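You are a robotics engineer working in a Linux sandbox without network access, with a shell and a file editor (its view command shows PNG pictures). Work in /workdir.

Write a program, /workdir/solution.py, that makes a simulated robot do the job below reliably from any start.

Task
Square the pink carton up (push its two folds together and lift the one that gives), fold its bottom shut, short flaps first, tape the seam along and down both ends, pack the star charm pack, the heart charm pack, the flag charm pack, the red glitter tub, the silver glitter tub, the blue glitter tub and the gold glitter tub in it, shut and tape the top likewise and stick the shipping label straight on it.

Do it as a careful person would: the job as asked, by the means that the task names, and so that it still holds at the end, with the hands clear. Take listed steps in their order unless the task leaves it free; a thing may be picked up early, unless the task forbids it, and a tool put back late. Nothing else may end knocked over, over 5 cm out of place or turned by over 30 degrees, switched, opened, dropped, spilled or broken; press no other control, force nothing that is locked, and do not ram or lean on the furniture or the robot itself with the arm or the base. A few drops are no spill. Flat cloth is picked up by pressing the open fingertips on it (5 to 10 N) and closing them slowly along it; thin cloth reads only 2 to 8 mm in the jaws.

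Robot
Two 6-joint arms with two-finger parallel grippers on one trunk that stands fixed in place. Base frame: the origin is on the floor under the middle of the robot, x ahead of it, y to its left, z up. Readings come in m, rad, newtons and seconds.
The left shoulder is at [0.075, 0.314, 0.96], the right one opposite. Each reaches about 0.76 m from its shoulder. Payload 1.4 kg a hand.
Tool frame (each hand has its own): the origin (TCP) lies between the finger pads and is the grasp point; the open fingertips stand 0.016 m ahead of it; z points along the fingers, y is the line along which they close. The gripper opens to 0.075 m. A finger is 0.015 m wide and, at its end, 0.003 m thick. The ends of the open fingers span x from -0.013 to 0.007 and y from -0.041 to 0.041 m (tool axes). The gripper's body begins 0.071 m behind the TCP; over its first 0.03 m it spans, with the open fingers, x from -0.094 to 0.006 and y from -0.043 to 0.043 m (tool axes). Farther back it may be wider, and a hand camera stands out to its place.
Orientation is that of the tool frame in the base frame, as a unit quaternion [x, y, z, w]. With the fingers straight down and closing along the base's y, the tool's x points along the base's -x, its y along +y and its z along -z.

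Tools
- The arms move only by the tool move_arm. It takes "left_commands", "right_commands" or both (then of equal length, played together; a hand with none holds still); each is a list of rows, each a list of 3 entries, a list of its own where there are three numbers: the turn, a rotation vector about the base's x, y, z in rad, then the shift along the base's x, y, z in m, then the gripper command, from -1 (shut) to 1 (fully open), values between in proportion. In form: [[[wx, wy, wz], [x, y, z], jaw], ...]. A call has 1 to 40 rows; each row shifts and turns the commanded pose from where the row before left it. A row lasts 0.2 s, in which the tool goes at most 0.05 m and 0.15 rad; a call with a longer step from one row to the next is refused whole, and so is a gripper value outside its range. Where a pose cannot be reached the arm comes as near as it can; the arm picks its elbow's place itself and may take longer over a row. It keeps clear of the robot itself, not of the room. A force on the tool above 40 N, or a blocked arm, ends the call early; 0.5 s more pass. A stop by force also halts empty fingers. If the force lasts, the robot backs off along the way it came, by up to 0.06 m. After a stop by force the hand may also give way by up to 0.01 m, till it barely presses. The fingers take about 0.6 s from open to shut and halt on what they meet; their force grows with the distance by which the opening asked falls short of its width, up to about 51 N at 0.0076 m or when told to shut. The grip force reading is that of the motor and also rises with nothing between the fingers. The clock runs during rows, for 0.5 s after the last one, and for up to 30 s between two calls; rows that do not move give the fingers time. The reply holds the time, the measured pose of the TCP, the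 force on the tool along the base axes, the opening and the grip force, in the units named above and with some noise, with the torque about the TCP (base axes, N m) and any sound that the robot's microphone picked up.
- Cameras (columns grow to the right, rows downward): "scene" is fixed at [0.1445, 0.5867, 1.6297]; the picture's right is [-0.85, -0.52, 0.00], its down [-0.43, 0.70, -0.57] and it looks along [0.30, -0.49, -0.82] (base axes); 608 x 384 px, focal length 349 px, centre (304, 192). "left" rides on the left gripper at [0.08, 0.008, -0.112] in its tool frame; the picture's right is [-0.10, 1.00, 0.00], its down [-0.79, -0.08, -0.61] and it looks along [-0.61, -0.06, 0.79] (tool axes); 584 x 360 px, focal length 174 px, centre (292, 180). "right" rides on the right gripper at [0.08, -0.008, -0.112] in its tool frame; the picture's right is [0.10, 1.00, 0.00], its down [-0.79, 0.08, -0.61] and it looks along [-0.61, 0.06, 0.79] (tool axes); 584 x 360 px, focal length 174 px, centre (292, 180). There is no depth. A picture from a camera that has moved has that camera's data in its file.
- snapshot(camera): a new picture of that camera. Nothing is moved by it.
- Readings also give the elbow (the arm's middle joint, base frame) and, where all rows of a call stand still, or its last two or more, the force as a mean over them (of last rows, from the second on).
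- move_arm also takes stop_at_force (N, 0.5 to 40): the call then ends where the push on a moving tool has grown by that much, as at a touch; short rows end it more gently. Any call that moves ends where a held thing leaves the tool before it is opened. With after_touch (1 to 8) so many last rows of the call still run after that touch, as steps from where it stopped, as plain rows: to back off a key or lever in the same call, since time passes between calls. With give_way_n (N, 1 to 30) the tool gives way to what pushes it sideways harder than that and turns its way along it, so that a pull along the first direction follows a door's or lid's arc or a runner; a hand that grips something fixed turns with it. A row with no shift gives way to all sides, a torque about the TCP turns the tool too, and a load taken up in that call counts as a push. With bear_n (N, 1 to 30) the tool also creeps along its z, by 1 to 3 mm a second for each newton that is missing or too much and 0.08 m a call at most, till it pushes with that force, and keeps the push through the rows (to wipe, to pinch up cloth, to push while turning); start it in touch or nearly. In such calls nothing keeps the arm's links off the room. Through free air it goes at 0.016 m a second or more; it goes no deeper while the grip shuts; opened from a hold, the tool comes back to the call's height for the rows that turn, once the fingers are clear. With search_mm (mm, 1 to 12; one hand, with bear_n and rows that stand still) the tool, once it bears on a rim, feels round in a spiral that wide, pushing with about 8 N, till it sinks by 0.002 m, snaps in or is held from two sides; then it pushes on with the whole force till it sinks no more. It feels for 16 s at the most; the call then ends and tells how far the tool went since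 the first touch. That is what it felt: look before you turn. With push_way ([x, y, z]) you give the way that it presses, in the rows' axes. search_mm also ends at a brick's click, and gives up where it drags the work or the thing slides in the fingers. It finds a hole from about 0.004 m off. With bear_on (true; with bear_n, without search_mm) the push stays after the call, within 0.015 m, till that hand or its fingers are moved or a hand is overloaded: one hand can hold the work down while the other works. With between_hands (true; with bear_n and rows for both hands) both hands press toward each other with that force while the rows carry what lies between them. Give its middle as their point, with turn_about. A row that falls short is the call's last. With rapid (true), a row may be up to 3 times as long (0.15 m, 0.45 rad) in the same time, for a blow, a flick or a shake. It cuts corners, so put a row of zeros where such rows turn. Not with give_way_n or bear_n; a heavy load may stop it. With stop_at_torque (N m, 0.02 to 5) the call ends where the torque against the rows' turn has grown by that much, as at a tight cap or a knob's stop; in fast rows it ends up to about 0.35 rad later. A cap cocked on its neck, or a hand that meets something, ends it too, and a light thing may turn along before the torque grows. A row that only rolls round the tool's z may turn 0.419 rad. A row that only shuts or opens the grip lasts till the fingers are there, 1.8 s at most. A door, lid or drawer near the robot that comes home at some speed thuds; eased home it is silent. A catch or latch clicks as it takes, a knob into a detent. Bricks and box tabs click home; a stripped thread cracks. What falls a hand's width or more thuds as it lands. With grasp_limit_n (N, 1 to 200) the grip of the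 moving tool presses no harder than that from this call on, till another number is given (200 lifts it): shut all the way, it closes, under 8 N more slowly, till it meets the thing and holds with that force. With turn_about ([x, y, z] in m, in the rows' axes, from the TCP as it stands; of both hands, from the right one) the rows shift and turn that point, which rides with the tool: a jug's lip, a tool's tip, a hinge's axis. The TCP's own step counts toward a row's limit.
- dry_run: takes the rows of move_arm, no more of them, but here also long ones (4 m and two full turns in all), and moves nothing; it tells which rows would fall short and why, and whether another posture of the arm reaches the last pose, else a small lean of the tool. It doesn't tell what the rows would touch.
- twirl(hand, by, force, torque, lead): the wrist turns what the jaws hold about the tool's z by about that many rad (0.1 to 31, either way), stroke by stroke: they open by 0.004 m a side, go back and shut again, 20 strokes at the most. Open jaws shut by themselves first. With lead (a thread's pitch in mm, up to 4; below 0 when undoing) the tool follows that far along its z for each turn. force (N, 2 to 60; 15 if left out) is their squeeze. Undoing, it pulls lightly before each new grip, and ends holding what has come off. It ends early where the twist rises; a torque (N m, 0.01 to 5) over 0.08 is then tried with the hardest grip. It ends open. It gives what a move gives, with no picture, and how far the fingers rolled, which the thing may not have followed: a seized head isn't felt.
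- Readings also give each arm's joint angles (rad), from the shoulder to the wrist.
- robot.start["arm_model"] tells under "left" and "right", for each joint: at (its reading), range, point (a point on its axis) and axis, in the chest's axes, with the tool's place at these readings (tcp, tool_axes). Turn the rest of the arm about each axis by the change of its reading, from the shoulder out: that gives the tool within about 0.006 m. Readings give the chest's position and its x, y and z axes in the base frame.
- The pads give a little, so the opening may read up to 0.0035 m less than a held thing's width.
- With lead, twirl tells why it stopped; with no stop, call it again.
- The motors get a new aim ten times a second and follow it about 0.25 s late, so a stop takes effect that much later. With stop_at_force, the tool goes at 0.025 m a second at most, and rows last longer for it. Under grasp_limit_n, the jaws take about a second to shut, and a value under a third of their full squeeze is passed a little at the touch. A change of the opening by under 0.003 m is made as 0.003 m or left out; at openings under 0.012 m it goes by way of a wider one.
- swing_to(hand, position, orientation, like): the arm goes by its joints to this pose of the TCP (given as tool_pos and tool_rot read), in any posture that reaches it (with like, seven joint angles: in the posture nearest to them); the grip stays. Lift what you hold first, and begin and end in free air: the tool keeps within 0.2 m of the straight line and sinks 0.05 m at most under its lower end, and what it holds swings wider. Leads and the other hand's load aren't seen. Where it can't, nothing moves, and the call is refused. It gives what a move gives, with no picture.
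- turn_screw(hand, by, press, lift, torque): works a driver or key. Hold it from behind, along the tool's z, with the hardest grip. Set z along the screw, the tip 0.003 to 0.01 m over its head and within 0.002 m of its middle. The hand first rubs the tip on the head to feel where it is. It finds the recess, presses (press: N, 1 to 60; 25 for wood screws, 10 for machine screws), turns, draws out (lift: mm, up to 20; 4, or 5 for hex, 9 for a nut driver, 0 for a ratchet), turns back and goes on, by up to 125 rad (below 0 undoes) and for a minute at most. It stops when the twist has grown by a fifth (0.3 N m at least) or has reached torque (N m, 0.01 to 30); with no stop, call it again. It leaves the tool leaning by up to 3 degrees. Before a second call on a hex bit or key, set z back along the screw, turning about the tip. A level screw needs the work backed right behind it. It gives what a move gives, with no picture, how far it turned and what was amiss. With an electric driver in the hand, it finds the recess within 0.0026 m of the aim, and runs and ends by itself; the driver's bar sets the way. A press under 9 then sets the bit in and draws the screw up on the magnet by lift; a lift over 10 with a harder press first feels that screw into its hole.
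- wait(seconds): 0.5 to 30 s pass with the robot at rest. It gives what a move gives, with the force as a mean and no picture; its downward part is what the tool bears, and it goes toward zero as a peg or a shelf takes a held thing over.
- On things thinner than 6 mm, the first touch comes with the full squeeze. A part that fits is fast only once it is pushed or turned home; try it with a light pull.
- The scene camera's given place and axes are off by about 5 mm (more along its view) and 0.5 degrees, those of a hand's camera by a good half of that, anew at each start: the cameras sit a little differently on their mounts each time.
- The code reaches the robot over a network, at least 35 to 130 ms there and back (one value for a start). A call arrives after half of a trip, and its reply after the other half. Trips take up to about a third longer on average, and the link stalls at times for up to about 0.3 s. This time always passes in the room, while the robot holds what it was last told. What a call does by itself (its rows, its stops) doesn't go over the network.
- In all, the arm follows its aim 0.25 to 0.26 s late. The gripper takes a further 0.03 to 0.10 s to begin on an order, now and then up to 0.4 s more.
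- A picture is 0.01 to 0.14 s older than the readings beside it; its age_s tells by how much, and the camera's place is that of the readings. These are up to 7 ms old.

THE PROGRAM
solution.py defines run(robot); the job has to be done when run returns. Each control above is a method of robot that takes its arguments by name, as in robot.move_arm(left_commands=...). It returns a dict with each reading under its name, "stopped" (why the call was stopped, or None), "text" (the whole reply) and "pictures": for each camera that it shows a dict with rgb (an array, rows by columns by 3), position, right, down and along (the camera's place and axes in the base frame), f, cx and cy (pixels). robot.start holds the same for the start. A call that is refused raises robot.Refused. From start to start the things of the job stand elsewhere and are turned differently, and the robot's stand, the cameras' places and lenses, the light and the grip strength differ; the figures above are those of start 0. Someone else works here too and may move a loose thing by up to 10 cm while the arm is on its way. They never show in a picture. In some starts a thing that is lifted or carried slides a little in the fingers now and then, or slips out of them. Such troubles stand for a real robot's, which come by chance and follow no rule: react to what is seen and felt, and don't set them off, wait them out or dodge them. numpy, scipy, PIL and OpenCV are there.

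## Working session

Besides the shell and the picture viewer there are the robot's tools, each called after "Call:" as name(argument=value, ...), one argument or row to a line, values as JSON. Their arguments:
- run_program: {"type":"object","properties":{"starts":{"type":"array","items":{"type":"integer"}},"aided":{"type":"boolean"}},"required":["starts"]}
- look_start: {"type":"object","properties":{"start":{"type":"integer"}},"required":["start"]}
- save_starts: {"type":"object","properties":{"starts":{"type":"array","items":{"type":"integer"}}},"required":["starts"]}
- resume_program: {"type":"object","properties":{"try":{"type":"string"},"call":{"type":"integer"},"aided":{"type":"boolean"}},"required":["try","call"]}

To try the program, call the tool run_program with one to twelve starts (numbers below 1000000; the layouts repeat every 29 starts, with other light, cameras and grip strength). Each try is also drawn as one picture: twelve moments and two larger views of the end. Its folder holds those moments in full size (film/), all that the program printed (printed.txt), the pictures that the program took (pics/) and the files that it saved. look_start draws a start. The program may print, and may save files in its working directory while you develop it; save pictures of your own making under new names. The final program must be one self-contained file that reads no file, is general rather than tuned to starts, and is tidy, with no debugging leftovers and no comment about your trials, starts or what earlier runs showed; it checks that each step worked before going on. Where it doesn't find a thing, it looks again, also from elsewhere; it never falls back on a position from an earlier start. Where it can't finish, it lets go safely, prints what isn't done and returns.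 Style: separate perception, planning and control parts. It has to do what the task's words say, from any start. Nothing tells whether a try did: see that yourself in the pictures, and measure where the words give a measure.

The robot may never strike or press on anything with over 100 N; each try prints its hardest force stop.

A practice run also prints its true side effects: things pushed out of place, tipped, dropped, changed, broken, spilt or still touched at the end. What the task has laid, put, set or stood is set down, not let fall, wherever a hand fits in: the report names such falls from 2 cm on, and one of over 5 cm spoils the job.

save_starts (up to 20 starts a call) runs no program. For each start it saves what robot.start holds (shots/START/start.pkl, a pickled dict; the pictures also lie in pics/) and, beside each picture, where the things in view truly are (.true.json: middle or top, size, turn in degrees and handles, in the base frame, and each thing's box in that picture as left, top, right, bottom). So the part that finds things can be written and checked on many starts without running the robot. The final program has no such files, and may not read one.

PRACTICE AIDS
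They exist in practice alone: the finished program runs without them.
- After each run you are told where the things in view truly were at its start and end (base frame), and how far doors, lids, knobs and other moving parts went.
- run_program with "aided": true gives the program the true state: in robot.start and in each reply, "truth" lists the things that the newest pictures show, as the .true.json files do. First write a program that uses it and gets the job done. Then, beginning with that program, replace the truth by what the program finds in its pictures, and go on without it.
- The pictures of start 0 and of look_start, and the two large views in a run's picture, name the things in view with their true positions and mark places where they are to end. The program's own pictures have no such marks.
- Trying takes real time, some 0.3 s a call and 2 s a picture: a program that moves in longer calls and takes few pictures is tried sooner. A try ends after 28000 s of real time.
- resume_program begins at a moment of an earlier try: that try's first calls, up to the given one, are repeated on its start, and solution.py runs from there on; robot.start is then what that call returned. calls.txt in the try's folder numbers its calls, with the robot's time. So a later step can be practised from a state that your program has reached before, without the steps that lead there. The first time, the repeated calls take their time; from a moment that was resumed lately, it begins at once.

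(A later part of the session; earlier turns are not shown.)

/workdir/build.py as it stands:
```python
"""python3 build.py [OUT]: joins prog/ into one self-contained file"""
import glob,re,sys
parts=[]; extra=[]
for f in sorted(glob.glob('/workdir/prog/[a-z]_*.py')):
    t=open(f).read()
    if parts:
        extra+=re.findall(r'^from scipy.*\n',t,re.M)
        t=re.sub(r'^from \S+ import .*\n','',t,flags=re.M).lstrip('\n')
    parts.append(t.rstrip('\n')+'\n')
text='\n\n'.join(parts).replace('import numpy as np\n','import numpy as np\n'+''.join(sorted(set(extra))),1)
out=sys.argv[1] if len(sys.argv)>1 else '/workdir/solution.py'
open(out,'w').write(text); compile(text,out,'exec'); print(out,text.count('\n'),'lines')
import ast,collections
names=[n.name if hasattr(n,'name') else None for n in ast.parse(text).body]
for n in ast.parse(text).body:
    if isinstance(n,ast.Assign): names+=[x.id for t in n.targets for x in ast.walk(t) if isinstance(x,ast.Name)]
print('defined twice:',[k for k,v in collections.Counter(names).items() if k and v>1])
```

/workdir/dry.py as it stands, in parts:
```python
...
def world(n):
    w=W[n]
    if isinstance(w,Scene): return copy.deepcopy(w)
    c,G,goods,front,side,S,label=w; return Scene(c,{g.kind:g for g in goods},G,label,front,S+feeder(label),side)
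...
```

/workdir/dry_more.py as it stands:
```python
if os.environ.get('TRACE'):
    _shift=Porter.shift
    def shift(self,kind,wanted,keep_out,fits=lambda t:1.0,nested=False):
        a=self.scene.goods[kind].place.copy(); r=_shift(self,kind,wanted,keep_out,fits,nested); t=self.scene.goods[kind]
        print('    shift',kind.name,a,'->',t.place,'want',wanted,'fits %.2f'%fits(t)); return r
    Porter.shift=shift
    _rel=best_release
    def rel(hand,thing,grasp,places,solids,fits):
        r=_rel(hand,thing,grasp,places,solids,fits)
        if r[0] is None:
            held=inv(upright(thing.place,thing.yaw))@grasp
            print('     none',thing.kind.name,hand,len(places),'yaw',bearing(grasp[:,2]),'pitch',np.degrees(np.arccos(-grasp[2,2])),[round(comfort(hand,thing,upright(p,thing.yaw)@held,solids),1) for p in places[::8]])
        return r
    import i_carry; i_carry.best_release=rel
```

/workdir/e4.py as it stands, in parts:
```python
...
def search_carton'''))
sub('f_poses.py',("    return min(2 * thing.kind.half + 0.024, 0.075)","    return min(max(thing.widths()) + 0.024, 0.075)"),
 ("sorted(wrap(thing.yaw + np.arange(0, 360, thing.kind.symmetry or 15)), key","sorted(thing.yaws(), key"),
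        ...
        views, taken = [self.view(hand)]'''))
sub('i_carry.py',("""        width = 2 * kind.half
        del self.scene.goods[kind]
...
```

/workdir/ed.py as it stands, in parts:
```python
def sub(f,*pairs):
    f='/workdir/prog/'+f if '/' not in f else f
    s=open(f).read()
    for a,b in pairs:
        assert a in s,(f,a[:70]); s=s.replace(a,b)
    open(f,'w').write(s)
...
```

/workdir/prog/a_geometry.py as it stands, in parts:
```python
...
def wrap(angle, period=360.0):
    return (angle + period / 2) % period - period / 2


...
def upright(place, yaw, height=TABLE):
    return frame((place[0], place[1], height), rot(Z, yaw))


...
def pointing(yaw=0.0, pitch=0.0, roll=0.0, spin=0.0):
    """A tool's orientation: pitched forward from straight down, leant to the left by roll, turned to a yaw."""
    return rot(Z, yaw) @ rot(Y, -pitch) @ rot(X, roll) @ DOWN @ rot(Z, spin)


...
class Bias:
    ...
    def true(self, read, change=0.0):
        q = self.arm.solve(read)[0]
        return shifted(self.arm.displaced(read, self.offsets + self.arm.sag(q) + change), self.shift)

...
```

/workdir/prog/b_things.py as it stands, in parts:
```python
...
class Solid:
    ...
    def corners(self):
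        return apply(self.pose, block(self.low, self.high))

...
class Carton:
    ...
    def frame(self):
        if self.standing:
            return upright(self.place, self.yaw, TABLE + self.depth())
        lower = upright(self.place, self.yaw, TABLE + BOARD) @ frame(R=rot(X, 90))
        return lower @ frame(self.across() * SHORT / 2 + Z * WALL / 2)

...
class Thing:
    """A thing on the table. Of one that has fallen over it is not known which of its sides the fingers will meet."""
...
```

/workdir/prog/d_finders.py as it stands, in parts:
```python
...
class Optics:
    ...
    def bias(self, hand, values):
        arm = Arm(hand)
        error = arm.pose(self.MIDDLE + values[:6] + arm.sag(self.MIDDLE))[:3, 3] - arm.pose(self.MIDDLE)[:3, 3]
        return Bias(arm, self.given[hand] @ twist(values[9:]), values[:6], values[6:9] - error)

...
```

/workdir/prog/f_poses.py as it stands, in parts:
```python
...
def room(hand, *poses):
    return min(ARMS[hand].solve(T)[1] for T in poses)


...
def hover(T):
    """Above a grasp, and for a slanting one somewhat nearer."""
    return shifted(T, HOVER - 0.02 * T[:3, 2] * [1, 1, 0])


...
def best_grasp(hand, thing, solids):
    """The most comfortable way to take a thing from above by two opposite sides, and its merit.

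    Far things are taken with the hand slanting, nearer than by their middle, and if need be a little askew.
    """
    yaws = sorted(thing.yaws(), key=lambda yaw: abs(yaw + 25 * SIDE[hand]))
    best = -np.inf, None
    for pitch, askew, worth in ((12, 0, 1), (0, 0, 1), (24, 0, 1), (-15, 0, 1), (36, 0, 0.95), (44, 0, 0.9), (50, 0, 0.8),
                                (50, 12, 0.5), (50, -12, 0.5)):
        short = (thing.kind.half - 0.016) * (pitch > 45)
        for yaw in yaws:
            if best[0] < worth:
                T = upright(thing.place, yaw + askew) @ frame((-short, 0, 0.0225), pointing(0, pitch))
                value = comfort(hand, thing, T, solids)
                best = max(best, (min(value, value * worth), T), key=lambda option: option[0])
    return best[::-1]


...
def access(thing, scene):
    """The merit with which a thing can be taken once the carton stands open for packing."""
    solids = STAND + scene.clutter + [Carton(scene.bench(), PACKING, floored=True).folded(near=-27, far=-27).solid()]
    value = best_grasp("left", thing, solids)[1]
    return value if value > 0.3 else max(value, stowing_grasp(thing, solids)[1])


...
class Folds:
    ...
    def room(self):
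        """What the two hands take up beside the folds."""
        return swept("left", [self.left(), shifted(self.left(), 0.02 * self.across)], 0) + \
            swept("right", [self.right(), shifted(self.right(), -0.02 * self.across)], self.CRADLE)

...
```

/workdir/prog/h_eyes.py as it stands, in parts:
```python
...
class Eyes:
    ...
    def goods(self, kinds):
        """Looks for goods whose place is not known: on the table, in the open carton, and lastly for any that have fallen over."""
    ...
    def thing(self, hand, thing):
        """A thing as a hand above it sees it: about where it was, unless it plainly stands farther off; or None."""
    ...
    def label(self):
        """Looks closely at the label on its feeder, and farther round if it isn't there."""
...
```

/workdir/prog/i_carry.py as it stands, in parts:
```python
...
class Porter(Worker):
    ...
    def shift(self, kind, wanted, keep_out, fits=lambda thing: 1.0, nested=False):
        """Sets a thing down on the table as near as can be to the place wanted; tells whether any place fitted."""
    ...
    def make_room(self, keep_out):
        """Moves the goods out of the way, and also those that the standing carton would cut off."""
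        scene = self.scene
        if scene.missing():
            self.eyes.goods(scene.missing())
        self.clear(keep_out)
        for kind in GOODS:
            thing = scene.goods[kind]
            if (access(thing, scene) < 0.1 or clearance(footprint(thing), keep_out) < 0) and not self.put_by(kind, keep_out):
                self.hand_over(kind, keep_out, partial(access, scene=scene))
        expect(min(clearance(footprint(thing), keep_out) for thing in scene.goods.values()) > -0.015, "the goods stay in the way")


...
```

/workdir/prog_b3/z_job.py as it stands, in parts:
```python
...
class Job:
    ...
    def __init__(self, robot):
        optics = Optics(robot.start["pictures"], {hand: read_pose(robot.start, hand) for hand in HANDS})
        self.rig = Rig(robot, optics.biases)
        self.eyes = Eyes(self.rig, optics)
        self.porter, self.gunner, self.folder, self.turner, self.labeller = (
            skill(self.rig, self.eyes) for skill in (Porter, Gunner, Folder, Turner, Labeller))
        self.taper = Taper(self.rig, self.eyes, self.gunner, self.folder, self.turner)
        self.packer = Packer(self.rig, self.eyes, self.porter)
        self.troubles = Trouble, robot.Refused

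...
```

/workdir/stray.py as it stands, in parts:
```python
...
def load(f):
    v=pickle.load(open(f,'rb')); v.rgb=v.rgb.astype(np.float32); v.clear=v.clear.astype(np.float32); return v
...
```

```bash
cd /workdir; export OMP_NUM_THREADS=1 OPENBLAS_NUM_THREADS=1; OFF4=-4.6 TRACE=1 python3 dry.py 20 2>&1 | grep -v -e 'flaps: arms' | cut -c1-200; python3 - <<'E'
from dry import *
s=world(20); print(s.front,s.side,s.label.place,s.label.yaw)
for t in s.goods.values(): print(t.kind.name,t.place,t.yaw)
for c in s.clutter: print(c.corners().min(0),c.corners().max(0))
E
```

```text
    shift red glitter tub [ 0.412 -0.002] -> [0.484 0.14 ] want [0.524 0.135] fits 1.00
    shift gold glitter tub [ 0.495 -0.049] -> [0.604 0.185] want [0.524 0.135] fits 0.98
    shift flag charm pack [ 0.586 -0.079] -> [0.394 0.29 ] want [0.524 0.135] fits 1.00
    shift heart charm pack [0.719 0.087] -> [0.719 0.087] want [0.524 0.135] fits -10.88
    shift star charm pack [0.412 0.111] -> [0.604 0.29 ] want [0.524 0.135] fits 0.97
    shift heart charm pack [0.719 0.087] -> [0.719 0.087] want [0.394 0.085] fits -10.88
    shift heart charm pack [0.719 0.087] -> [0.719 0.087] want [0.394 0.085] fits 1.00
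    shift star charm pack [0.604 0.29 ] -> [0.394 0.08 ] want [0.394 0.085] fits 0.96
    shift heart charm pack [0.719 0.087] -> [0.719 0.087] want [0.394 0.085] fits -14.37
    shift heart charm pack [0.719 0.087] -> [0.719 0.087] want [0.394 0.085] fits -14.37
    shift heart charm pack [0.719 0.087] -> [0.719 0.087] want [0.394 0.085] fits 1.00
    shift flag charm pack [0.394 0.29 ] -> [0.394 0.08 ] want [0.394 0.085] fits 0.71
    shift heart charm pack [0.719 0.087] -> [0.719 0.087] want [0.394 0.085] fits -14.37
    shift heart charm pack [0.719 0.087] -> [0.719 0.087] want [0.394 0.085] fits -14.37
    shift heart charm pack [0.719 0.087] -> [0.719 0.087] want [0.394 0.085] fits 1.00
    shift red glitter tub [0.484 0.14 ] -> [0.394 0.08 ] want [0.394 0.085] fits 1.00
    shift heart charm pack [0.719 0.087] -> [0.719 0.087] want [0.394 0.085] fits -14.37
    shift heart charm pack [0.719 0.087] -> [0.719 0.087] want [0.394 0.085] fits -14.37
    shift heart charm pack [0.719 0.087] -> [0.719 0.087] want [0.394 0.085] fits 1.00
    shift silver glitter tub [0.402 0.197] -> [0.394 0.11 ] want [0.394 0.085] fits 0.95
    shift heart charm pack [0.719 0.087] -> [0.719 0.087] want [0.394 0.085] fits -14.37
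    shift heart charm pack [0.719 0.087] -> [0.719 0.087] want [0.394 0.085] fits -14.37
    shift heart charm pack [0.719 0.087] -> [0.719 0.087] want [0.394 0.085] fits 1.00
    shift blue glitter tub [0.548 0.104] -> [0.394 0.08 ] want [0.394 0.085] fits 1.00
    shift heart charm pack [0.719 0.087] -> [0.719 0.087] want [0.394 0.085] fits -14.37
    shift heart charm pack [0.719 0.087] -> [0.719 0.087] want [0.394 0.085] fits -14.37
    shift heart charm pack [0.719 0.087] -> [0.719 0.087] want [0.394 0.085] fits 1.00
    shift gold glitter tub [0.604 0.185] -> [0.394 0.08 ] want [0.394 0.085] fits 0.77
    shift heart charm pack [0.719 0.087] -> [0.719 0.087] want [0.394 0.085] fits -14.37
    shift heart charm pack [0.719 0.087] -> [0.719 0.087] want [0.394 0.085] fits -14.37
    shift heart charm pack [0.719 0.087] -> [0.719 0.087] want [0.394 0.085] fits 1.00
20
sfrsbg
t=706 cpu=33
   tape the bottom: things -0.007@let_go:41
   TROUBLE pack 7 of the goods: the heart charm pack can't be reached ['pack:54', 'stow:59', 'take:65']
0.3340000000000002 0.3380000000000012 [ 0.68  -0.023] -6.0
star charm pack [0.412 0.111] -168.0
heart charm pack [0.719 0.087] -179.0
flag charm pack [ 0.586 -0.079] 11.0
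red glitter tub [ 0.412 -0.002] 93.0
silver glitter tub [0.402 0.197] -94.0
blue glitter tub [0.548 0.104] -16.0
gold glitter tub [ 0.495 -0.049] -108.0
[0.47  0.214 0.74 ] [0.542 0.286 0.815]
[0.67  0.182 0.74 ] [0.762 0.254 0.815]
[ 0.682 -0.542  0.709] [ 0.873 -0.154  1.035]
[ 0.653 -0.086  0.74 ] [0.785 0.032 0.815]
[ 0.631 -0.054  0.808] [0.683 0.013 0.82 ]
```

```bash
cd /workdir; ls shots | tr '\n' ' '; cat > t3.py <<'E'
import sys,pickle,json,glob; sys.path.insert(0,'/workdir/prog')
from z_job import *
np.set_printoptions(precision=3,suppress=True,linewidth=200)
for h in HANDS: ARMS[h].base=Arm(h).base+vec(-0.021,0,0.007)
for n in range(29):
    T={}
    for f in glob.glob(f'shots/{n}/pics/*.true.json')+glob.glob(f'shots/{n}/*.true.json'):
        d=json.load(open(f))
        for t in (d if isinstance(d,list) else d.get('things',d.get('truth',[]))): T[t['name']]=t
    out=[]
    for k in GOODS:
        if k.name in T:
            th=Thing(k,vec(*T[k.name]['centre'][:2]),T[k.name].get('yaw',0))
            g,v=max((best_grasp(h,th,STAND) for h in HANDS),key=lambda o:o[1])
            if v<0.85: out.append(f"{k.name} {th.place} y{wrap(th.yaw,90):.0f} {v:.2f}")
    print(n,len([k for k in GOODS if k.name in T]),out)
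E
python3 t3.py
```

```text
0 1 10 11 12 13 14 15 16 17 18 19 2 20 21 22 23 24 25 26 27 28 3 4 5 6 7 8 9 0 7 []
1 7 []
2 7 []
3 7 []
4 7 []
5 7 []
6 7 []
7 7 []
8 7 ['red glitter tub [ 0.667 -0.004] y-16 0.01']
9 7 []
10 7 []
11 7 []
12 7 []
13 7 []
14 7 []
15 7 []
16 7 []
17 7 []
18 7 []
19 7 []
20 7 ['heart charm pack [0.719 0.087] y1 -11.00']
21 7 []
22 7 []
23 7 ['blue glitter tub [0.706 0.114] y-42 0.21']
24 7 ['flag charm pack [ 0.689 -0.104] y13 0.80']
25 7 []
26 7 []
27 7 ['red glitter tub [ 0.645 -0.007] y-42 0.80']
28 7 []
```

```bash
cd /workdir; sed -n 1,66p prog/b_things.py; cat prog/e_routes.py
```

```text
from a_geometry import *

# ---------------------------------------------------------------------------------------------------------------------
# Models of the robot's hands and of the things of the job
# ---------------------------------------------------------------------------------------------------------------------

TIP = vec(0.0, 0.0, 0.016)
TIP_CORNERS = block((-0.008, -0.003, 0.016), (0.007, 0.003, 0.016))[::2]
HAND_BALLS = np.array([*((x, y, -0.08, 0.027) for x in (-0.074, -0.016) for y in (-0.026, 0.026)), (-0.044, 0.0, -0.105, 0.045),
                       (-0.044, 0.0, -0.14, 0.043), (0.03, 0.0, -0.125, 0.022), (0.085, 0.0, -0.12, 0.028)])
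FINGER_BALLS = np.array([(-0.002, -0.002, 0.009, 0.008), (-0.008, -0.005, -0.008, 0.014), (-0.02, -0.004, -0.03, 0.023),
                         (-0.047, 0.001, -0.052, 0.02), (-0.006, 0.006, -0.048, 0.017)])


def balls(hand, q, opening, load=()):
    """Spheres (x, y, z, radius) that wrap a forearm, its hand and what it carries."""
    _, elbow, pitch, centre, T = ARMS[hand].links(q)
    fingers = [(FINGER_BALLS + [0, opening / 2, 0, 0]) * [1, side, 1, 1] for side in (1, -1)]
    local = np.vstack([HAND_BALLS, *fingers, np.reshape(load, (-1, 4))])
    arm = [[*(elbow + s * (pitch - elbow)), 0.045] for s in np.linspace(0, 1, 5)] + [[*centre, 0.045]]
    return np.vstack([np.column_stack([apply(T, local[:, :3]), local[:, 3]]), arm])


def finger_parts(opening):
    """The two fingers as a camera sees them, each in two convex pieces, in the tool's frame."""
    def section(depth, thickness):
        return block((-0.008 - 0.93 * depth, 0.0006, 0.016 - depth), (0.004, thickness, 0.016 - depth))[::2]

    tip, middle, root = section(0, 0.003), section(0.025, 0.0077), section(0.062, 0.023)
    return [(np.vstack(ends) + Y * opening / 2) * [1, side, 1] for side in (1, -1) for ends in ((tip, middle), (middle, root))]


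def hand_parts(opening):
    roots = [block((-0.07, opening / 2, -0.072), (0.0, opening / 2 + 0.024, -0.046)) * [1, side, 1] for side in (1, -1)]
    body = [block((-0.094, -0.05, -0.095), (-0.004, 0.05, -0.062)), block((-0.075, -0.03, -0.15), (-0.01, 0.03, -0.09))]
    return finger_parts(opening) + roots + body


class Solid:
    """A box-shaped obstacle between two corners given in a frame."""

    def __init__(self, T, low, high):
        self.pose, self.back, self.low, self.high = T, inv(T), np.array(low, float), np.array(high, float)

    def corners(self):
        return apply(self.pose, block(self.low, self.high))

    def distance(self, points):
        p = apply(self.back, points)
        beyond = np.maximum(self.low - p, p - self.high)
        return np.linalg.norm(np.maximum(beyond, 0), axis=-1) + np.minimum(beyond.max(-1), 0)


LONG, SHORT, WALL, FLAP, BOARD, SLOT = 0.22, 0.15, 0.102, 0.076, 0.0037, 0.003
SIDES = ("left", "right", "near", "far")


@dataclass(frozen=True)
class Carton:
    """The carton. Its frame lies in the rim of the end being worked on, x along the long walls, z out of that end.

    Standing, that end is up and `place` is under its middle; lying, it faces the robot at a yaw of -90 and `place`
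    is the middle of the lower wall. `lean` is how far the short walls are from square, nearly 90 when it is flat.
    """

    place: tuple
from d_finders import *

# ---------------------------------------------------------------------------------------------------------------------
# Planning: ways through free air
# ---------------------------------------------------------------------------------------------------------------------

TABLE_TOP = Solid(frame(), (0.1, -1.5, 0.0), (1.5, 1.5, TABLE))
STAND = [Solid(frame(), (-0.5, -0.5, 0.0), (0.165, 0.5, 0.89)), Solid(frame(), (-0.3, -0.37, 0.0), (0.04, 0.37, 1.04))]
FURNITURE = [TABLE_TOP, *STAND]
ROW_SHIFT, ROW_TURN = 0.041, 0.123


def clearance(own, solids, other=None):
    """The least room between spheres and the solids or another set of spheres."""
    least = min((solid.distance(own[:, :3]) - own[:, 3]).min() for solid in solids)
    if other is not None:
        apart = np.linalg.norm(own[:, None, :3] - other[:, :3], axis=2) - own[:, 3:] - other[:, 3]
        least = min(least, apart.min())
    return least


def route(hand, start, goal, solids, opening, load=(), other=None, margin=0.03):
    """Poses that lead from start to goal by the joints, with the arm raised as much as the obstacles ask for,
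    and how much of the wanted room is missing on the way."""
    arm = ARMS[hand]
    a, b = arm.solve(start)[0], arm.solve(goal)[0]

    def free(q):
        return min(clearance(balls(hand, q, opening, load), solids, other), arm.outreach(q) - 0.02)

    s = np.linspace(0, 1, 33)
    first, last = min(margin, free(a) - 0.002), min(margin, free(b) - 0.002)
    wanted = np.minimum(np.interp(s, [0.05, 0.2], [first, margin]), np.interp(s, [0.8, 0.95], [margin, last]))
    missing, way = np.inf, None
    for rise, delay in [(0, 0)] + list(itertools.product((0.07, 0.14, 0.22, 0.32, 0.45, 0.6), (0, 0.2))):
        along = np.clip((s - delay) / (1 - 2 * delay), 0, 1)
        path = a + np.outer(along * along * (3 - 2 * along) if delay else along, b - a)
        path[:, 1] -= rise * np.sin(np.pi * s).clip(0) ** 0.7
        short = max(room - free(q) for room, q in zip(wanted, path))
        if short < missing - 0.002:
            missing, way = short, path
        if missing <= 0:
            break
    poses = [arm.pose(q) for q in way]
    length = np.cumsum([0] + [max(shift / ROW_SHIFT, turn / ROW_TURN) for shift, turn in map(gap, poses, poses[1:])])
    marks = np.linspace(0, length[-1], int(np.ceil(length[-1])) + 1)[1:-1]
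    return [arm.pose(vec(*(np.interp(mark, length, joint) for joint in way.T))) for mark in marks] + [goal], missing
```

```bash
cd /workdir; cat > t3.py <<'E'
import sys,pickle,json,glob; sys.path.insert(0,'/workdir/prog')
from z_job import *
np.set_printoptions(precision=2,suppress=True,linewidth=200)
th=Thing(GOODS[1],vec(0.719,0.087),1.0)
for dx in (0,-0.01,-0.021):
    for h in HANDS: ARMS[h].base=Arm(h).base+vec(dx,0,0.006)
    for pitch,short,z,askew in ((50,0.009,0.0225,0),(50,0.009,0.0225,-12),(50,0.02,0.0225,0),(50,0.02,0.0225,-12),(52,0.02,0.025,0),(52,0.02,0.025,-12),(52,0.022,0.025,-20)):
        T=upright(th.place,th.yaw+askew)@frame((-short,0,z),pointing(0,pitch))
        print(dx,pitch,short,askew,round(room('left',T),2),round(room('left',hover(T)),2))
E
python3 t3.py; python3 - <<'E'
import pickle,glob,sys
sys.path.insert(0,'/workdir/prog')
from z_job import *
o=[]
for f in sorted(glob.glob('/workdir/runs/0[56]*/ck_01_*')):
    try:
        c=pickle.load(open(f,'rb')); o.append((f.split('/')[3],[int(c['hands'][h].bias.shift[0]*1e3) for h in HANDS]))
    except Exception as e: pass
print(o)
E
```

```text
0 50 0.009 0 -0.1 0.31
0 50 0.009 -12 0.23 0.45
0 50 0.02 0 0.29 0.47
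0 50 0.02 -12 0.43 0.59
0 52 0.02 0 0.39 0.55
0 52 0.02 -12 0.52 0.67
0 52 0.022 -20 0.56 0.7
-0.01 50 0.009 0 -0.18 0.05
-0.01 50 0.009 -12 -0.12 0.3
-0.01 50 0.02 0 -0.02 0.32
-0.01 50 0.02 -12 0.26 0.47
-0.01 52 0.02 0 0.22 0.43
-0.01 52 0.02 -12 0.38 0.56
-0.01 52 0.022 -20 0.43 0.6
-0.021 50 0.009 0 -0.26 -0.17
-0.021 50 0.009 -12 -0.2 -0.1
-0.021 50 0.02 0 -0.18 0.04
-0.021 50 0.02 -12 -0.11 0.3
-0.021 52 0.02 0 -0.13 0.26
-0.021 52 0.02 -12 0.16 0.43
-0.021 52 0.022 -20 0.24 0.47
[('059_start0', [3, 17]), ('059_start1', [7, 5]), ('059_start14', [11, -15]), ('059_start18', [-17, 10]), ('059_start19', [-4, 11]), ('059_start20', [11, 3]), ('059_start22', [-1, 0]), ('059_start24', [2, 7]), ('059_start28', [9, 21]), ('059_start6', [13, 10]), ('059_start7', [-4, 7]), ('059_start8', [-7, 30]), ('060_start1', [7, 4]), ('060_start11', [-21, 9]), ('060_start12', [1, 20]), ('060_start18', [-17, 10]), ('060_start2', [11, 3]), ('060_start24', [2, 7]), ('060_start28', [9, 21]), ('060_start3', [-1, -19]), ('060_start4', [-14, -7]), ('060_start5', [9, -7]), ('060_start6', [13, 10]), ('060_start9', [7, -10])]
```

```bash
cd /workdir; python3 - <<'E'
from ed import *
sub('f_poses.py',('''                                (50, 12, 0.5), (50, -12, 0.5)):
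        short = (thing.kind.half - 0.016) * (pitch > 45)
''','''                                (50, 12, 0.5), (50, -12, 0.5), (52, 0, 0.25), (52, 12, 0.2), (52, -12, 0.2)):
        short = (thing.kind.half - 0.016) * np.interp(pitch, [44, 50, 52], [0, 1, 2.2])
        height = np.interp(pitch, [50, 52], [0.0225, 0.025])
'''),('frame((-short, 0, 0.0225), pointing(0, pitch))','frame((-short, 0, height), pointing(0, pitch))'))
sub('z_job.py',('self.troubles = Trouble, robot.Refused','self.troubles = Trouble, robot.Refused, ValueError, IndexError'))
E
export OMP_NUM_THREADS=1 OPENBLAS_NUM_THREADS=1; (OFF4=-4.6 TRACE=1 python3 dry.py 20 > /tmp/d1.txt 2>&1 &  OFF4=-5.5 python3 dry.py 8 > /tmp/d2.txt 2>&1; wait); cat /tmp/d1.txt /tmp/d2.txt | grep -v -e '^$' -e 'flaps: arms [-0-9.]*@[a-z_:0-9]*$' -e 'things -0.007@let_go' -e '@peel:31' | cut -c1-200
```

```text
    shift red glitter tub [ 0.412 -0.002] -> [0.484 0.14 ] want [0.524 0.135] fits 1.00
    shift gold glitter tub [ 0.495 -0.049] -> [0.604 0.185] want [0.524 0.135] fits 0.98
    shift flag charm pack [ 0.586 -0.079] -> [0.394 0.29 ] want [0.524 0.135] fits 1.00
    shift star charm pack [0.412 0.111] -> [0.394 0.08 ] want [0.394 0.085] fits 0.96
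    shift blue glitter tub [0.548 0.104] -> [0.424 0.08 ] want [0.548 0.104] fits 1.00
     none heart charm pack left 69 yaw -11.0 pitch 52.0 [np.float64(-0.7), np.float64(0.3), np.float64(0.9), np.float64(0.9), np.float64(-1.0), np.float64(0.7), np.float64(-2.7), np.float64(-1.2), np.
    shift heart charm pack [0.719 0.087] -> [0.719 0.087] want [0.394 0.085] fits -14.37
    shift blue glitter tub [0.424 0.08 ] -> [0.559 0.095] want [0.524 0.135] fits 1.00
    shift blue glitter tub [0.559 0.095] -> [0.424 0.08 ] want [0.559 0.095] fits 1.00
     none heart charm pack left 69 yaw -11.0 pitch 52.0 [np.float64(-0.7), np.float64(0.3), np.float64(0.9), np.float64(0.9), np.float64(-1.0), np.float64(0.7), np.float64(-2.7), np.float64(-1.2), np.
    shift heart charm pack [0.719 0.087] -> [0.719 0.087] want [0.394 0.085] fits -14.37
    shift heart charm pack [0.719 0.087] -> [0.634 0.095] want [0.394 0.085] fits 1.00
     none heart charm pack left 69 yaw -71.0 pitch 50.0 [np.float64(-3.0), np.float64(-3.0), np.float64(-4.3), np.float64(-3.5), np.float64(-0.5), np.float64(-3.9), np.float64(-0.4), np.float64(0.5), 
    shift heart charm pack [0.634 0.095] -> [0.634 0.095] want [0.394 0.085] fits -11.24
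     none flag charm pack left 32 yaw -4.0 pitch 24.000000000000004 [np.float64(0.0), np.float64(0.7), np.float64(0.8), np.float64(-11.9)]
    shift flag charm pack [0.394 0.29 ] -> [0.394 0.29 ] want [0.394 0.085] fits -12.48
    shift red glitter tub [0.484 0.14 ] -> [0.394 0.14 ] want [0.394 0.085] fits 0.00
    shift silver glitter tub [0.402 0.197] -> [0.499 0.065] want [0.394 0.085] fits 0.02
    shift blue glitter tub [0.424 0.08 ] -> [0.394 0.05 ] want [0.394 0.085] fits 0.68
    shift heart charm pack [0.634 0.095] -> [0.424 0.05 ] want [0.394 0.085] fits 0.53
    shift flag charm pack [0.394 0.29 ] -> [0.394 0.05 ] want [0.394 0.085] fits 0.38
    shift silver glitter tub [0.499 0.065] -> [0.394 0.065] want [0.394 0.085] fits 1.00
    shift gold glitter tub [0.604 0.185] -> [0.394 0.08 ] want [0.394 0.085] fits 0.77
20
sbhfrsg
t=1050 cpu=74
8
shfrsbg
t=1026 cpu=69
   square the carton up: room r 0.076@square:54
   lay the carton on its side: room l 0.068@part:39
   pack 1 of the goods: things -0.003@descend:31
   pack 4 of the goods: clutter -0.000@descend:27/l10
```

```bash
cd /workdir; python3 - <<'E'
from ed import *
sub('i_carry.py',('if (access(thing, scene) < 0.1 or','if (access(thing, scene) < 0.26 or'))
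E
export OMP_NUM_THREADS=1 OPENBLAS_NUM_THREADS=1; (OFF4=-4.6 TRACE=1 python3 dry.py 20 > /tmp/d1.txt 2>&1 &  OFF4=-4 python3 dry.py 8 24 > /tmp/d2.txt 2>&1; wait); cat /tmp/d1.txt /tmp/d2.txt | grep -v -e '^$' -e 'flaps: arms [-0-9.]*@[a-z_:0-9]*$' -e 'things -0.007@let_go' -e '@peel:31' | cut -c1-150; python3 build.py /tmp/sol.py; python3 -c "import sys; sys.path.insert(0,'/tmp'); import sol"
```

```text
    shift red glitter tub [ 0.412 -0.002] -> [0.484 0.14 ] want [0.524 0.135] fits 1.00
    shift gold glitter tub [ 0.495 -0.049] -> [0.604 0.185] want [0.524 0.135] fits 0.98
    shift flag charm pack [ 0.586 -0.079] -> [0.394 0.29 ] want [0.524 0.135] fits 1.00
    shift blue glitter tub [0.548 0.104] -> [0.514 0.065] want [0.548 0.104] fits 1.00
    shift heart charm pack [0.719 0.087] -> [0.604 0.08 ] want [0.524 0.135] fits 0.89
    shift star charm pack [0.412 0.111] -> [0.394 0.08 ] want [0.394 0.085] fits 0.96
    shift heart charm pack [0.604 0.08 ] -> [0.394 0.08 ] want [0.394 0.085] fits 1.00
    shift flag charm pack [0.394 0.29 ] -> [0.394 0.08 ] want [0.394 0.085] fits 0.71
    shift red glitter tub [0.484 0.14 ] -> [0.394 0.08 ] want [0.394 0.085] fits 1.00
    shift silver glitter tub [0.402 0.197] -> [0.394 0.11 ] want [0.394 0.085] fits 0.95
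    shift blue glitter tub [0.514 0.065] -> [0.394 0.08 ] want [0.394 0.085] fits 1.00
    shift gold glitter tub [0.604 0.185] -> [0.394 0.08 ] want [0.394 0.085] fits 0.77
20
shfrsbg
t=1000 cpu=40
8
shfrsbg
t=1023 cpu=70
   square the carton up: room r 0.054@square:54
   pack 1 of the goods: clutter 0.003@let_go:41/l12
24
shfrsbg
t=1062 cpu=63
   make room: clutter -0.008@descend:31/l7
   square the carton up: room r 0.088@square:54
   pack 1 of the goods: clutter -0.003@let_go:41/l11
   pack 3 of the goods: clutter -0.003@descend:31/l11
   pack 4 of the goods: clutter 0.000@take:83/l11
/tmp/sol.py 3019 lines
defined twice: []
```

```bash
cd /workdir; rm -rf prog_b4; cp -r prog prog_b4; cat solution.py; du -sh runs; df -h . | tail -1
```

```text
import sys; sys.path.insert(0,'/workdir')
from dev import *
def run(robot): Dev(robot,verbose=('',),peek=('tape','long flap','lay the carton','label','square'),limit=1450).run()
7.1G	runs
/dev/vda        252G  9.3G   72G  12% /
```

Call:
run_program(
  starts=[5,11,18,24,6,12,13,15,17,21,23,26],
  aided=true,
)

```text
start 5: the program ran to its end; ended at 409 s after 368 calls; force stops 0; side effects: none; picture: runs/061_start5/film.png
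truly, at the start (base frame, m): pink carton middle [0.504, -0.208, 0.742], turned -79.0 degrees; star charm pack middle [0.403, 0.083, 0.753], turned 178.0 degrees; pink carton inside top [0.46, -0.217, 0.818], turned -79.0 degrees; heart charm pack middle [0.559, 0.085, 0.753], turned 1.0 degrees; flag charm pack middle [0.511, -0.04, 0.753], turned 170.0 degrees; red glitter tub middle [0.41, -0.017, 0.758], turned 84.0 degrees; silver glitter tub middle [0.593, 0.221, 0.758], turned -98.0 degrees; blue glitter tub middle [0.493, 0.18, 0.758], turned -136.0 degrees; gold glitter tub middle [0.362, -0.082, 0.758], turned -26.0 degrees; shipping label middle [0.683, 0.137, 0.815], turned -102.0 degrees; pink carton left bottom flap middle [0.414, -0.191, 0.748], turned to 0.0 degrees (shut 90.0, open 0.0); pink carton front bottom flap middle [0.417, -0.226, 0.742], turned to 0.0 degrees (shut 90.0, open 0.0); pink carton left wall middle [0.497, -0.174, 0.748], turned to 2.0 degrees (shut 90.0, open 0.0); pink carton left top flap middle [0.58, -0.157, 0.748], turned to 0.0 degrees (shut 90.0, open 0.0); pink carton back bottom flap middle [0.446, -0.373, 0.751], turned to 0.0 degrees (shut 90.0, open 0.0); pink carton front top flap middle [0.591, -0.191, 0.742], turned to 0.0 degrees (shut 90.0, open 0.0)
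truly, at the end (base frame, m): pink carton middle [0.571, -0.068, 0.866], turned 143.0 degrees; star charm pack middle [0.403, 0.083, 0.753], turned 178.0 degrees; heart charm pack middle [0.559, 0.085, 0.753], turned 1.0 degrees; flag charm pack middle [0.415, 0.185, 0.753], turned -128.0 degrees; red glitter tub middle [0.487, 0.08, 0.758], turned 68.0 degrees; silver glitter tub middle [0.593, 0.221, 0.758], turned -98.0 degrees; blue glitter tub middle [0.493, 0.18, 0.758], turned -136.0 degrees; gold glitter tub middle [0.561, 0.159, 0.758], turned -69.0 degrees; shipping label middle [0.683, 0.137, 0.815], turned -102.0 degrees; blue tape gun middle [0.432, -0.593, 0.767], turned 133.0 degrees; ball of twine middle [0.5, 0.3, 0.775], turned 40.0 degrees; pink carton back wall middle [0.478, -0.19, 0.866], turned to 90.6 degrees (shut 90.0, open 0.0); pink carton back bottom flap middle [0.492, -0.17, 0.946], turned to 40.2 degrees (shut 90.0, open 0.0); pink carton back top flap middle [0.477, -0.191, 0.778], turned to -1.3 degrees (shut 90.0, open 0.0); pink carton right bottom flap middle [0.465, -0.085, 0.916], turned to 86.6 degrees (shut 90.0, open 0.0); pink carton left bottom flap middle [0.583, -0.173, 0.915], turned to 87.4 degrees (shut 90.0, open 0.0)
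truly, parts that move: pink carton left bottom flap turns from 90 (shut) to 0 (open) degrees: 0 at the start, 0 to 128.6 on the way, 87.4 at the end; pink carton front bottom flap turns from 90 (shut) to 0 (open) degrees: 0 at the start, -5.6 to 90.3 on the way, 50.8 at the end; pink carton left wall turns from 90 (shut) to 0 (open) degrees: 2 at the start, 2 to 135.1 on the way, 89.4 at the end; pink carton left top flap turns from 90 (shut) to 0 (open) degrees: 0 at the start, 0 to 0 on the way, -0 at the end; pink carton back bottom flap turns from 90 (shut) to 0 (open) degrees: 0 at the start, -38.8 to 83.6 on the way, 40.2 at the end; pink carton front top flap turns from 90 (shut) to 0 (open) degrees: 0 at the start, 0 to 4.5 on the way, 1.6 at the end; pink carton back wall turns from 90 (shut) to 0 (open) degrees: 178 at the start, 45 to 178 on the way, 90.6 at the end; pink carton back top flap turns from 90 (shut) to 0 (open) degrees: 0 at the start, -1.3 to 1.1 on the way, -1.3 at the end
                                                                                                                                                                                                                                                                                                                                                                                                                                                                                                                                                                                                                                                                                                                                                                                                                                                                                                                                                                                                                                                                                                                                                                                                                                                                                                                                                                                                                                        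                                                                                                                                                                                                                                                                                                                                                                                                                                                                                                                                                                                                                                                                                                                                                                                                                                                                                                                                                                                                                                                                                                                                                          .

start 11: the program ran to its end; ended at 1242 s after 1159 calls; force stops 0; side effects: none; picture: runs/061_start11/film.png
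truly, at the start (base frame, m): pink carton middle [0.477, -0.186, 0.742], turned -86.0 degrees; star charm pack middle [0.442, 0.076, 0.753], turned -90.0 degrees; pink carton inside top [0.433, -0.19, 0.818], turned -86.0 degrees; heart charm pack middle [0.506, 0.158, 0.753], turned 60.0 degrees; flag charm pack middle [0.519, 0.045, 0.753], turned -28.0 degrees; red glitter tub middle [0.351, 0.063, 0.758], turned -52.0 degrees; silver glitter tub middle [0.613, 0.154, 0.758], turned -170.0 degrees; blue glitter tub middle [0.389, 0.187, 0.758], turned -135.0 degrees; gold glitter tub middle [0.407, -0.012, 0.758], turned -59.0 degrees; shipping label middle [0.627, 0.01, 0.815], turned -66.0 degrees; pink carton left bottom flap middle [0.39, -0.158, 0.748], turned to 0.0 degrees (shut 90.0, open 0.0); pink carton front bottom flap middle [0.389, -0.193, 0.742], turned to 0.0 degrees (shut 90.0, open 0.0); pink carton left wall middle [0.475, -0.151, 0.748], turned to 2.0 degrees (shut 90.0, open 0.0); ball of twine middle [0.45, 0.3, 0.775], turned 40.0 degrees; pink carton back bottom flap middle [0.4, -0.342, 0.751], turned to 0.0 degrees (shut 90.0, open 0.0); pink carton left top flap middle [0.559, -0.145, 0.748], turned to 0.0 degrees (shut 90.0, open 0.0)
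truly, at the end (base frame, m): pink carton middle [0.51, -0.098, 0.792], turned -39.0 degrees; shipping label middle [0.599, 0.006, 0.784], turned -68.0 degrees; ball of twine middle [0.45, 0.3, 0.775], turned 40.0 degrees; pink carton back wall middle [0.413, -0.217, 0.792], turned to 90.1 degrees (shut 90.0, open 0.0); pink carton back top flap middle [0.437, -0.188, 0.843], turned to 90.3 degrees (shut 90.0, open 0.0); blue tape gun middle [0.492, -0.514, 0.769], turned 9.0 degrees; pink carton right top flap middle [0.518, -0.204, 0.839], turned to 90.0 degrees (shut 90.0, open 0.0); pink carton left top flap middle [0.404, -0.111, 0.839], turned to 90.0 degrees (shut 90.0, open 0.0); pink carton right wall middle [0.548, -0.229, 0.792], turned to 89.9 degrees (shut 90.0, open 0.0); pink carton front top flap middle [0.486, -0.128, 0.843], turned to 90.2 degrees (shut 90.0, open 0.0); pink carton left wall middle [0.375, -0.087, 0.792], turned to 89.9 degrees (shut 90.0, open 0.0); ball of twine middle [0.66, 0.27, 0.775], turned 0.0 degrees; pen pot middle [0.44, -0.795, 0.789], turned 0.0 degrees; carton leaflet middle [0.714, -0.28, 0.887], turned -90.0 degrees
truly, parts that move: pink carton left bottom flap turns from 90 (shut) to 0 (open) degrees: 0 at the start, 0 to 129.2 on the way, 89.7 at the end; pink carton front bottom flap turns from 90 (shut) to 0 (open) degrees: 0 at the start, -8.3 to 90.3 on the way, 90 at the end; pink carton left wall turns from 90 (shut) to 0 (open) degrees: 2 at the start, 2 to 135.1 on the way, 89.9 at the end; pink carton back bottom flap turns from 90 (shut) to 0 (open) degrees: 0 at the start, -38.9 to 90.3 on the way, 90 at the end; pink carton left top flap turns from 90 (shut) to 0 (open) degrees: 0 at the start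, -59.7 to 121.1 on the way, 90 at the end; pink carton right bottom flap turns from 90 (shut) to 0 (open) degrees: -0 at the start, -1.4 to 136.7 on the way, 89.7 at the end; pink carton back wall turns from 90 (shut) to 0 (open) degrees: 178 at the start, 45 to 178 on the way, 90.1 at the end; pink carton back top flap turns from 90 (shut) to 0 (open) degrees: 0 at the start, -40.8 to 90.3 on the way, 90.3 at the end
                                                                                                                                                                                                                                                                                                                                                                                                                                                                                                                                                                                                                                                                                                                                                                                                                                                                                                                                                                                                                                                                                                                                                                                                                                                                                                                                                                                                                                                                                                                                                                                                                                                                                                                                                                                                                                                                                                                                                                                                                                                         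                                                                                                                                                                                                                                                                                                                                                                                                                                                                                                                                         .

start 18: the program ran to its end; ended at 929 s after 847 calls; force stops 0; side effects: none; picture: runs/061_start18/film.png
truly, at the start (base frame, m): pink carton middle [0.405, -0.112, 0.742], turned -87.0 degrees; star charm pack middle [0.525, 0.22, 0.753], turned -68.0 degrees; pink carton inside top [0.36, -0.115, 0.818], turned -87.0 degrees; heart charm pack middle [0.604, 0.268, 0.753], turned -3.0 degrees; flag charm pack middle [0.523, 0.114, 0.753], turned -113.0 degrees; red glitter tub middle [0.372, 0.06, 0.758], turned -109.0 degrees; silver glitter tub middle [0.337, 0.155, 0.758], turned -97.0 degrees; blue glitter tub middle [0.434, 0.19, 0.758], turned 41.0 degrees; gold glitter tub middle [0.445, 0.117, 0.758], turned -51.0 degrees; shipping label middle [0.642, 0.135, 0.815], turned -107.0 degrees; pink carton left bottom flap middle [0.318, -0.082, 0.748], turned to 0.0 degrees (shut 90.0, open 0.0); pink carton front bottom flap middle [0.316, -0.117, 0.742], turned to 0.0 degrees (shut 90.0, open 0.0); pink carton left wall middle [0.403, -0.077, 0.748], turned to 2.0 degrees (shut 90.0, open 0.0); pink carton left top flap middle [0.487, -0.072, 0.748], turned to 0.0 degrees (shut 90.0, open 0.0); pink carton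 back bottom flap middle [0.325, -0.267, 0.751], turned to 0.0 degrees (shut 90.0, open 0.0); pink carton front top flap middle [0.493, -0.107, 0.742], turned to 0.0 degrees (shut 90.0, open 0.0)
truly, at the end (base frame, m): pink carton middle [0.514, -0.1, 0.792], turned -42.0 degrees; shipping label middle [0.642, 0.135, 0.815], turned -107.0 degrees; ball of twine middle [0.45, 0.4, 0.775], turned 40.0 degrees; blue tape gun middle [0.471, -0.459, 0.789], turned -16.0 degrees; pink carton back top flap middle [0.43, -0.197, 0.872], turned to 41.7 degrees (shut 90.0, open 0.0); pink carton back wall middle [0.413, -0.216, 0.793], turned to 91.1 degrees (shut 90.0, open 0.0); pink carton right top flap middle [0.518, -0.207, 0.841], turned to 87.2 degrees (shut 90.0, open 0.0); pink carton left top flap middle [0.409, -0.108, 0.841], turned to 87.8 degrees (shut 90.0, open 0.0); pen pot middle [0.44, -0.695, 0.789], turned 0.0 degrees; pink carton right wall middle [0.547, -0.232, 0.792], turned to 88.9 degrees (shut 90.0, open 0.0); pink carton front top flap middle [0.494, -0.122, 0.867], turned to 51.3 degrees (shut 90.0, open 0.0); pink carton right bottom flap middle [0.518, -0.207, 0.745], turned to 89.7 degrees (shut 90.0, open 0.0); pink carton left wall middle [0.38, -0.084, 0.792], turned to 88.9 degrees (shut 90.0, open 0.0); ball of twine middle [0.66, 0.37, 0.775], turned 0.0 degrees
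truly, parts that move: pink carton left bottom flap turns from 90 (shut) to 0 (open) degrees: 0 at the start, 0 to 128.9 on the way, 89.7 at the end; pink carton front bottom flap turns from 90 (shut) to 0 (open) degrees: 0 at the start, -8.2 to 90.3 on the way, 90 at the end; pink carton left wall turns from 90 (shut) to 0 (open) degrees: 2 at the start, 2 to 135.1 on the way, 88.9 at the end; pink carton left top flap turns from 90 (shut) to 0 (open) degrees: 0 at the start, -49 to 122.5 on the way, 87.8 at the end; pink carton back bottom flap turns from 90 (shut) to 0 (open) degrees: 0 at the start, -37.4 to 90.3 on the way, 90 at the end; pink carton front top flap turns from 90 (shut) to 0 (open) degrees: 0 at the start, 0 to 90.3 on the way, 51.3 at the end; pink carton back wall turns from 90 (shut) to 0 (open) degrees: 178 at the start, 45 to 178 on the way, 91.1 at the end; pink carton back top flap turns from 90 (shut) to 0 (open) degrees: 0 at the start, -40.9 to 86 on the way, 41.7 at the end
                                                                                                                                                                                                                                                                                                                                                                                                                                                                                                                                                                                                                                                                                                                                                                                                                                                                                                                                                                                                                                                                                                                                                                                                                                                                                                                                                                                                                                  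                                                                                                                                                                                                                                                                                                                                                                                                                                                                                                                                                                                                                                                                                                                                                                                                                                                                                                                                                                                                                                                                                                                                                                .

start 24: the program ran to its end; ended at 303 s after 202 calls; force stops 0; side effects: none; picture: runs/061_start24/film.png
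truly, at the start (base frame, m): pink carton middle [0.503, -0.235, 0.742], turned -92.0 degrees; star charm pack middle [0.467, -0.068, 0.753], turned 126.0 degrees; pink carton inside top [0.459, -0.233, 0.818], turned -92.0 degrees; heart charm pack middle [0.664, 0.197, 0.753], turned -180.0 degrees; flag charm pack middle [0.689, -0.104, 0.753], turned -167.0 degrees; red glitter tub middle [0.474, 0.106, 0.758], turned 125.0 degrees; silver glitter tub middle [0.51, 0.004, 0.758], turned 83.0 degrees; blue glitter tub middle [0.566, 0.092, 0.758], turned 156.0 degrees; gold glitter tub middle [0.618, 0.008, 0.758], turned -111.0 degrees; shipping label middle [0.723, 0.02, 0.815], turned -90.0 degrees; pink carton left bottom flap middle [0.419, -0.197, 0.748], turned to 0.0 degrees (shut 90.0, open 0.0); pink carton front bottom flap middle [0.414, -0.232, 0.742], turned to 0.0 degrees (shut 90.0, open 0.0); pink carton left wall middle [0.504, -0.2, 0.748], turned to 2.0 degrees (shut 90.0, open 0.0); ball of twine middle [0.55, 0.25, 0.775], turned 40.0 degrees; pink carton back bottom flap middle [0.409, -0.382, 0.751], turned to 0.0 degrees (shut 90.0, open 0.0); pink carton left top flap middle [0.589, -0.203, 0.748], turned to 0.0 degrees (shut 90.0, open 0.0)
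truly, at the end (base frame, m): pink carton middle [0.503, -0.235, 0.742], turned -92.0 degrees; star charm pack middle [0.467, -0.068, 0.753], turned 126.0 degrees; pink carton inside top [0.459, -0.233, 0.818], turned -92.0 degrees; heart charm pack middle [0.664, 0.197, 0.753], turned -180.0 degrees; flag charm pack middle [0.689, -0.104, 0.753], turned -167.0 degrees; red glitter tub middle [0.474, 0.106, 0.758], turned 125.0 degrees; silver glitter tub middle [0.51, 0.004, 0.758], turned 83.0 degrees; blue glitter tub middle [0.566, 0.092, 0.758], turned 156.0 degrees; gold glitter tub middle [0.618, 0.008, 0.758], turned -111.0 degrees; shipping label middle [0.723, 0.02, 0.815], turned -90.0 degrees; pink carton back bottom flap middle [0.409, -0.382, 0.751], turned to 0.0 degrees (shut 90.0, open 0.0); pink carton back wall middle [0.498, -0.385, 0.751], turned to 178.0 degrees (shut 90.0, open 0.0); pink carton right wall middle [0.497, -0.42, 0.744], turned to 2.0 degrees (shut 90.0, open 0.0); pink carton front bottom flap middle [0.414, -0.232, 0.742], turned to 0.0 degrees (shut 90.0, open 0.0); pink carton left bottom flap middle [0.419, -0.197, 0.748], turned to 0.0 degrees (shut 90.0, open 0.0); ball of twine middle [0.55, 0.25, 0.775], turned 40.0 degrees
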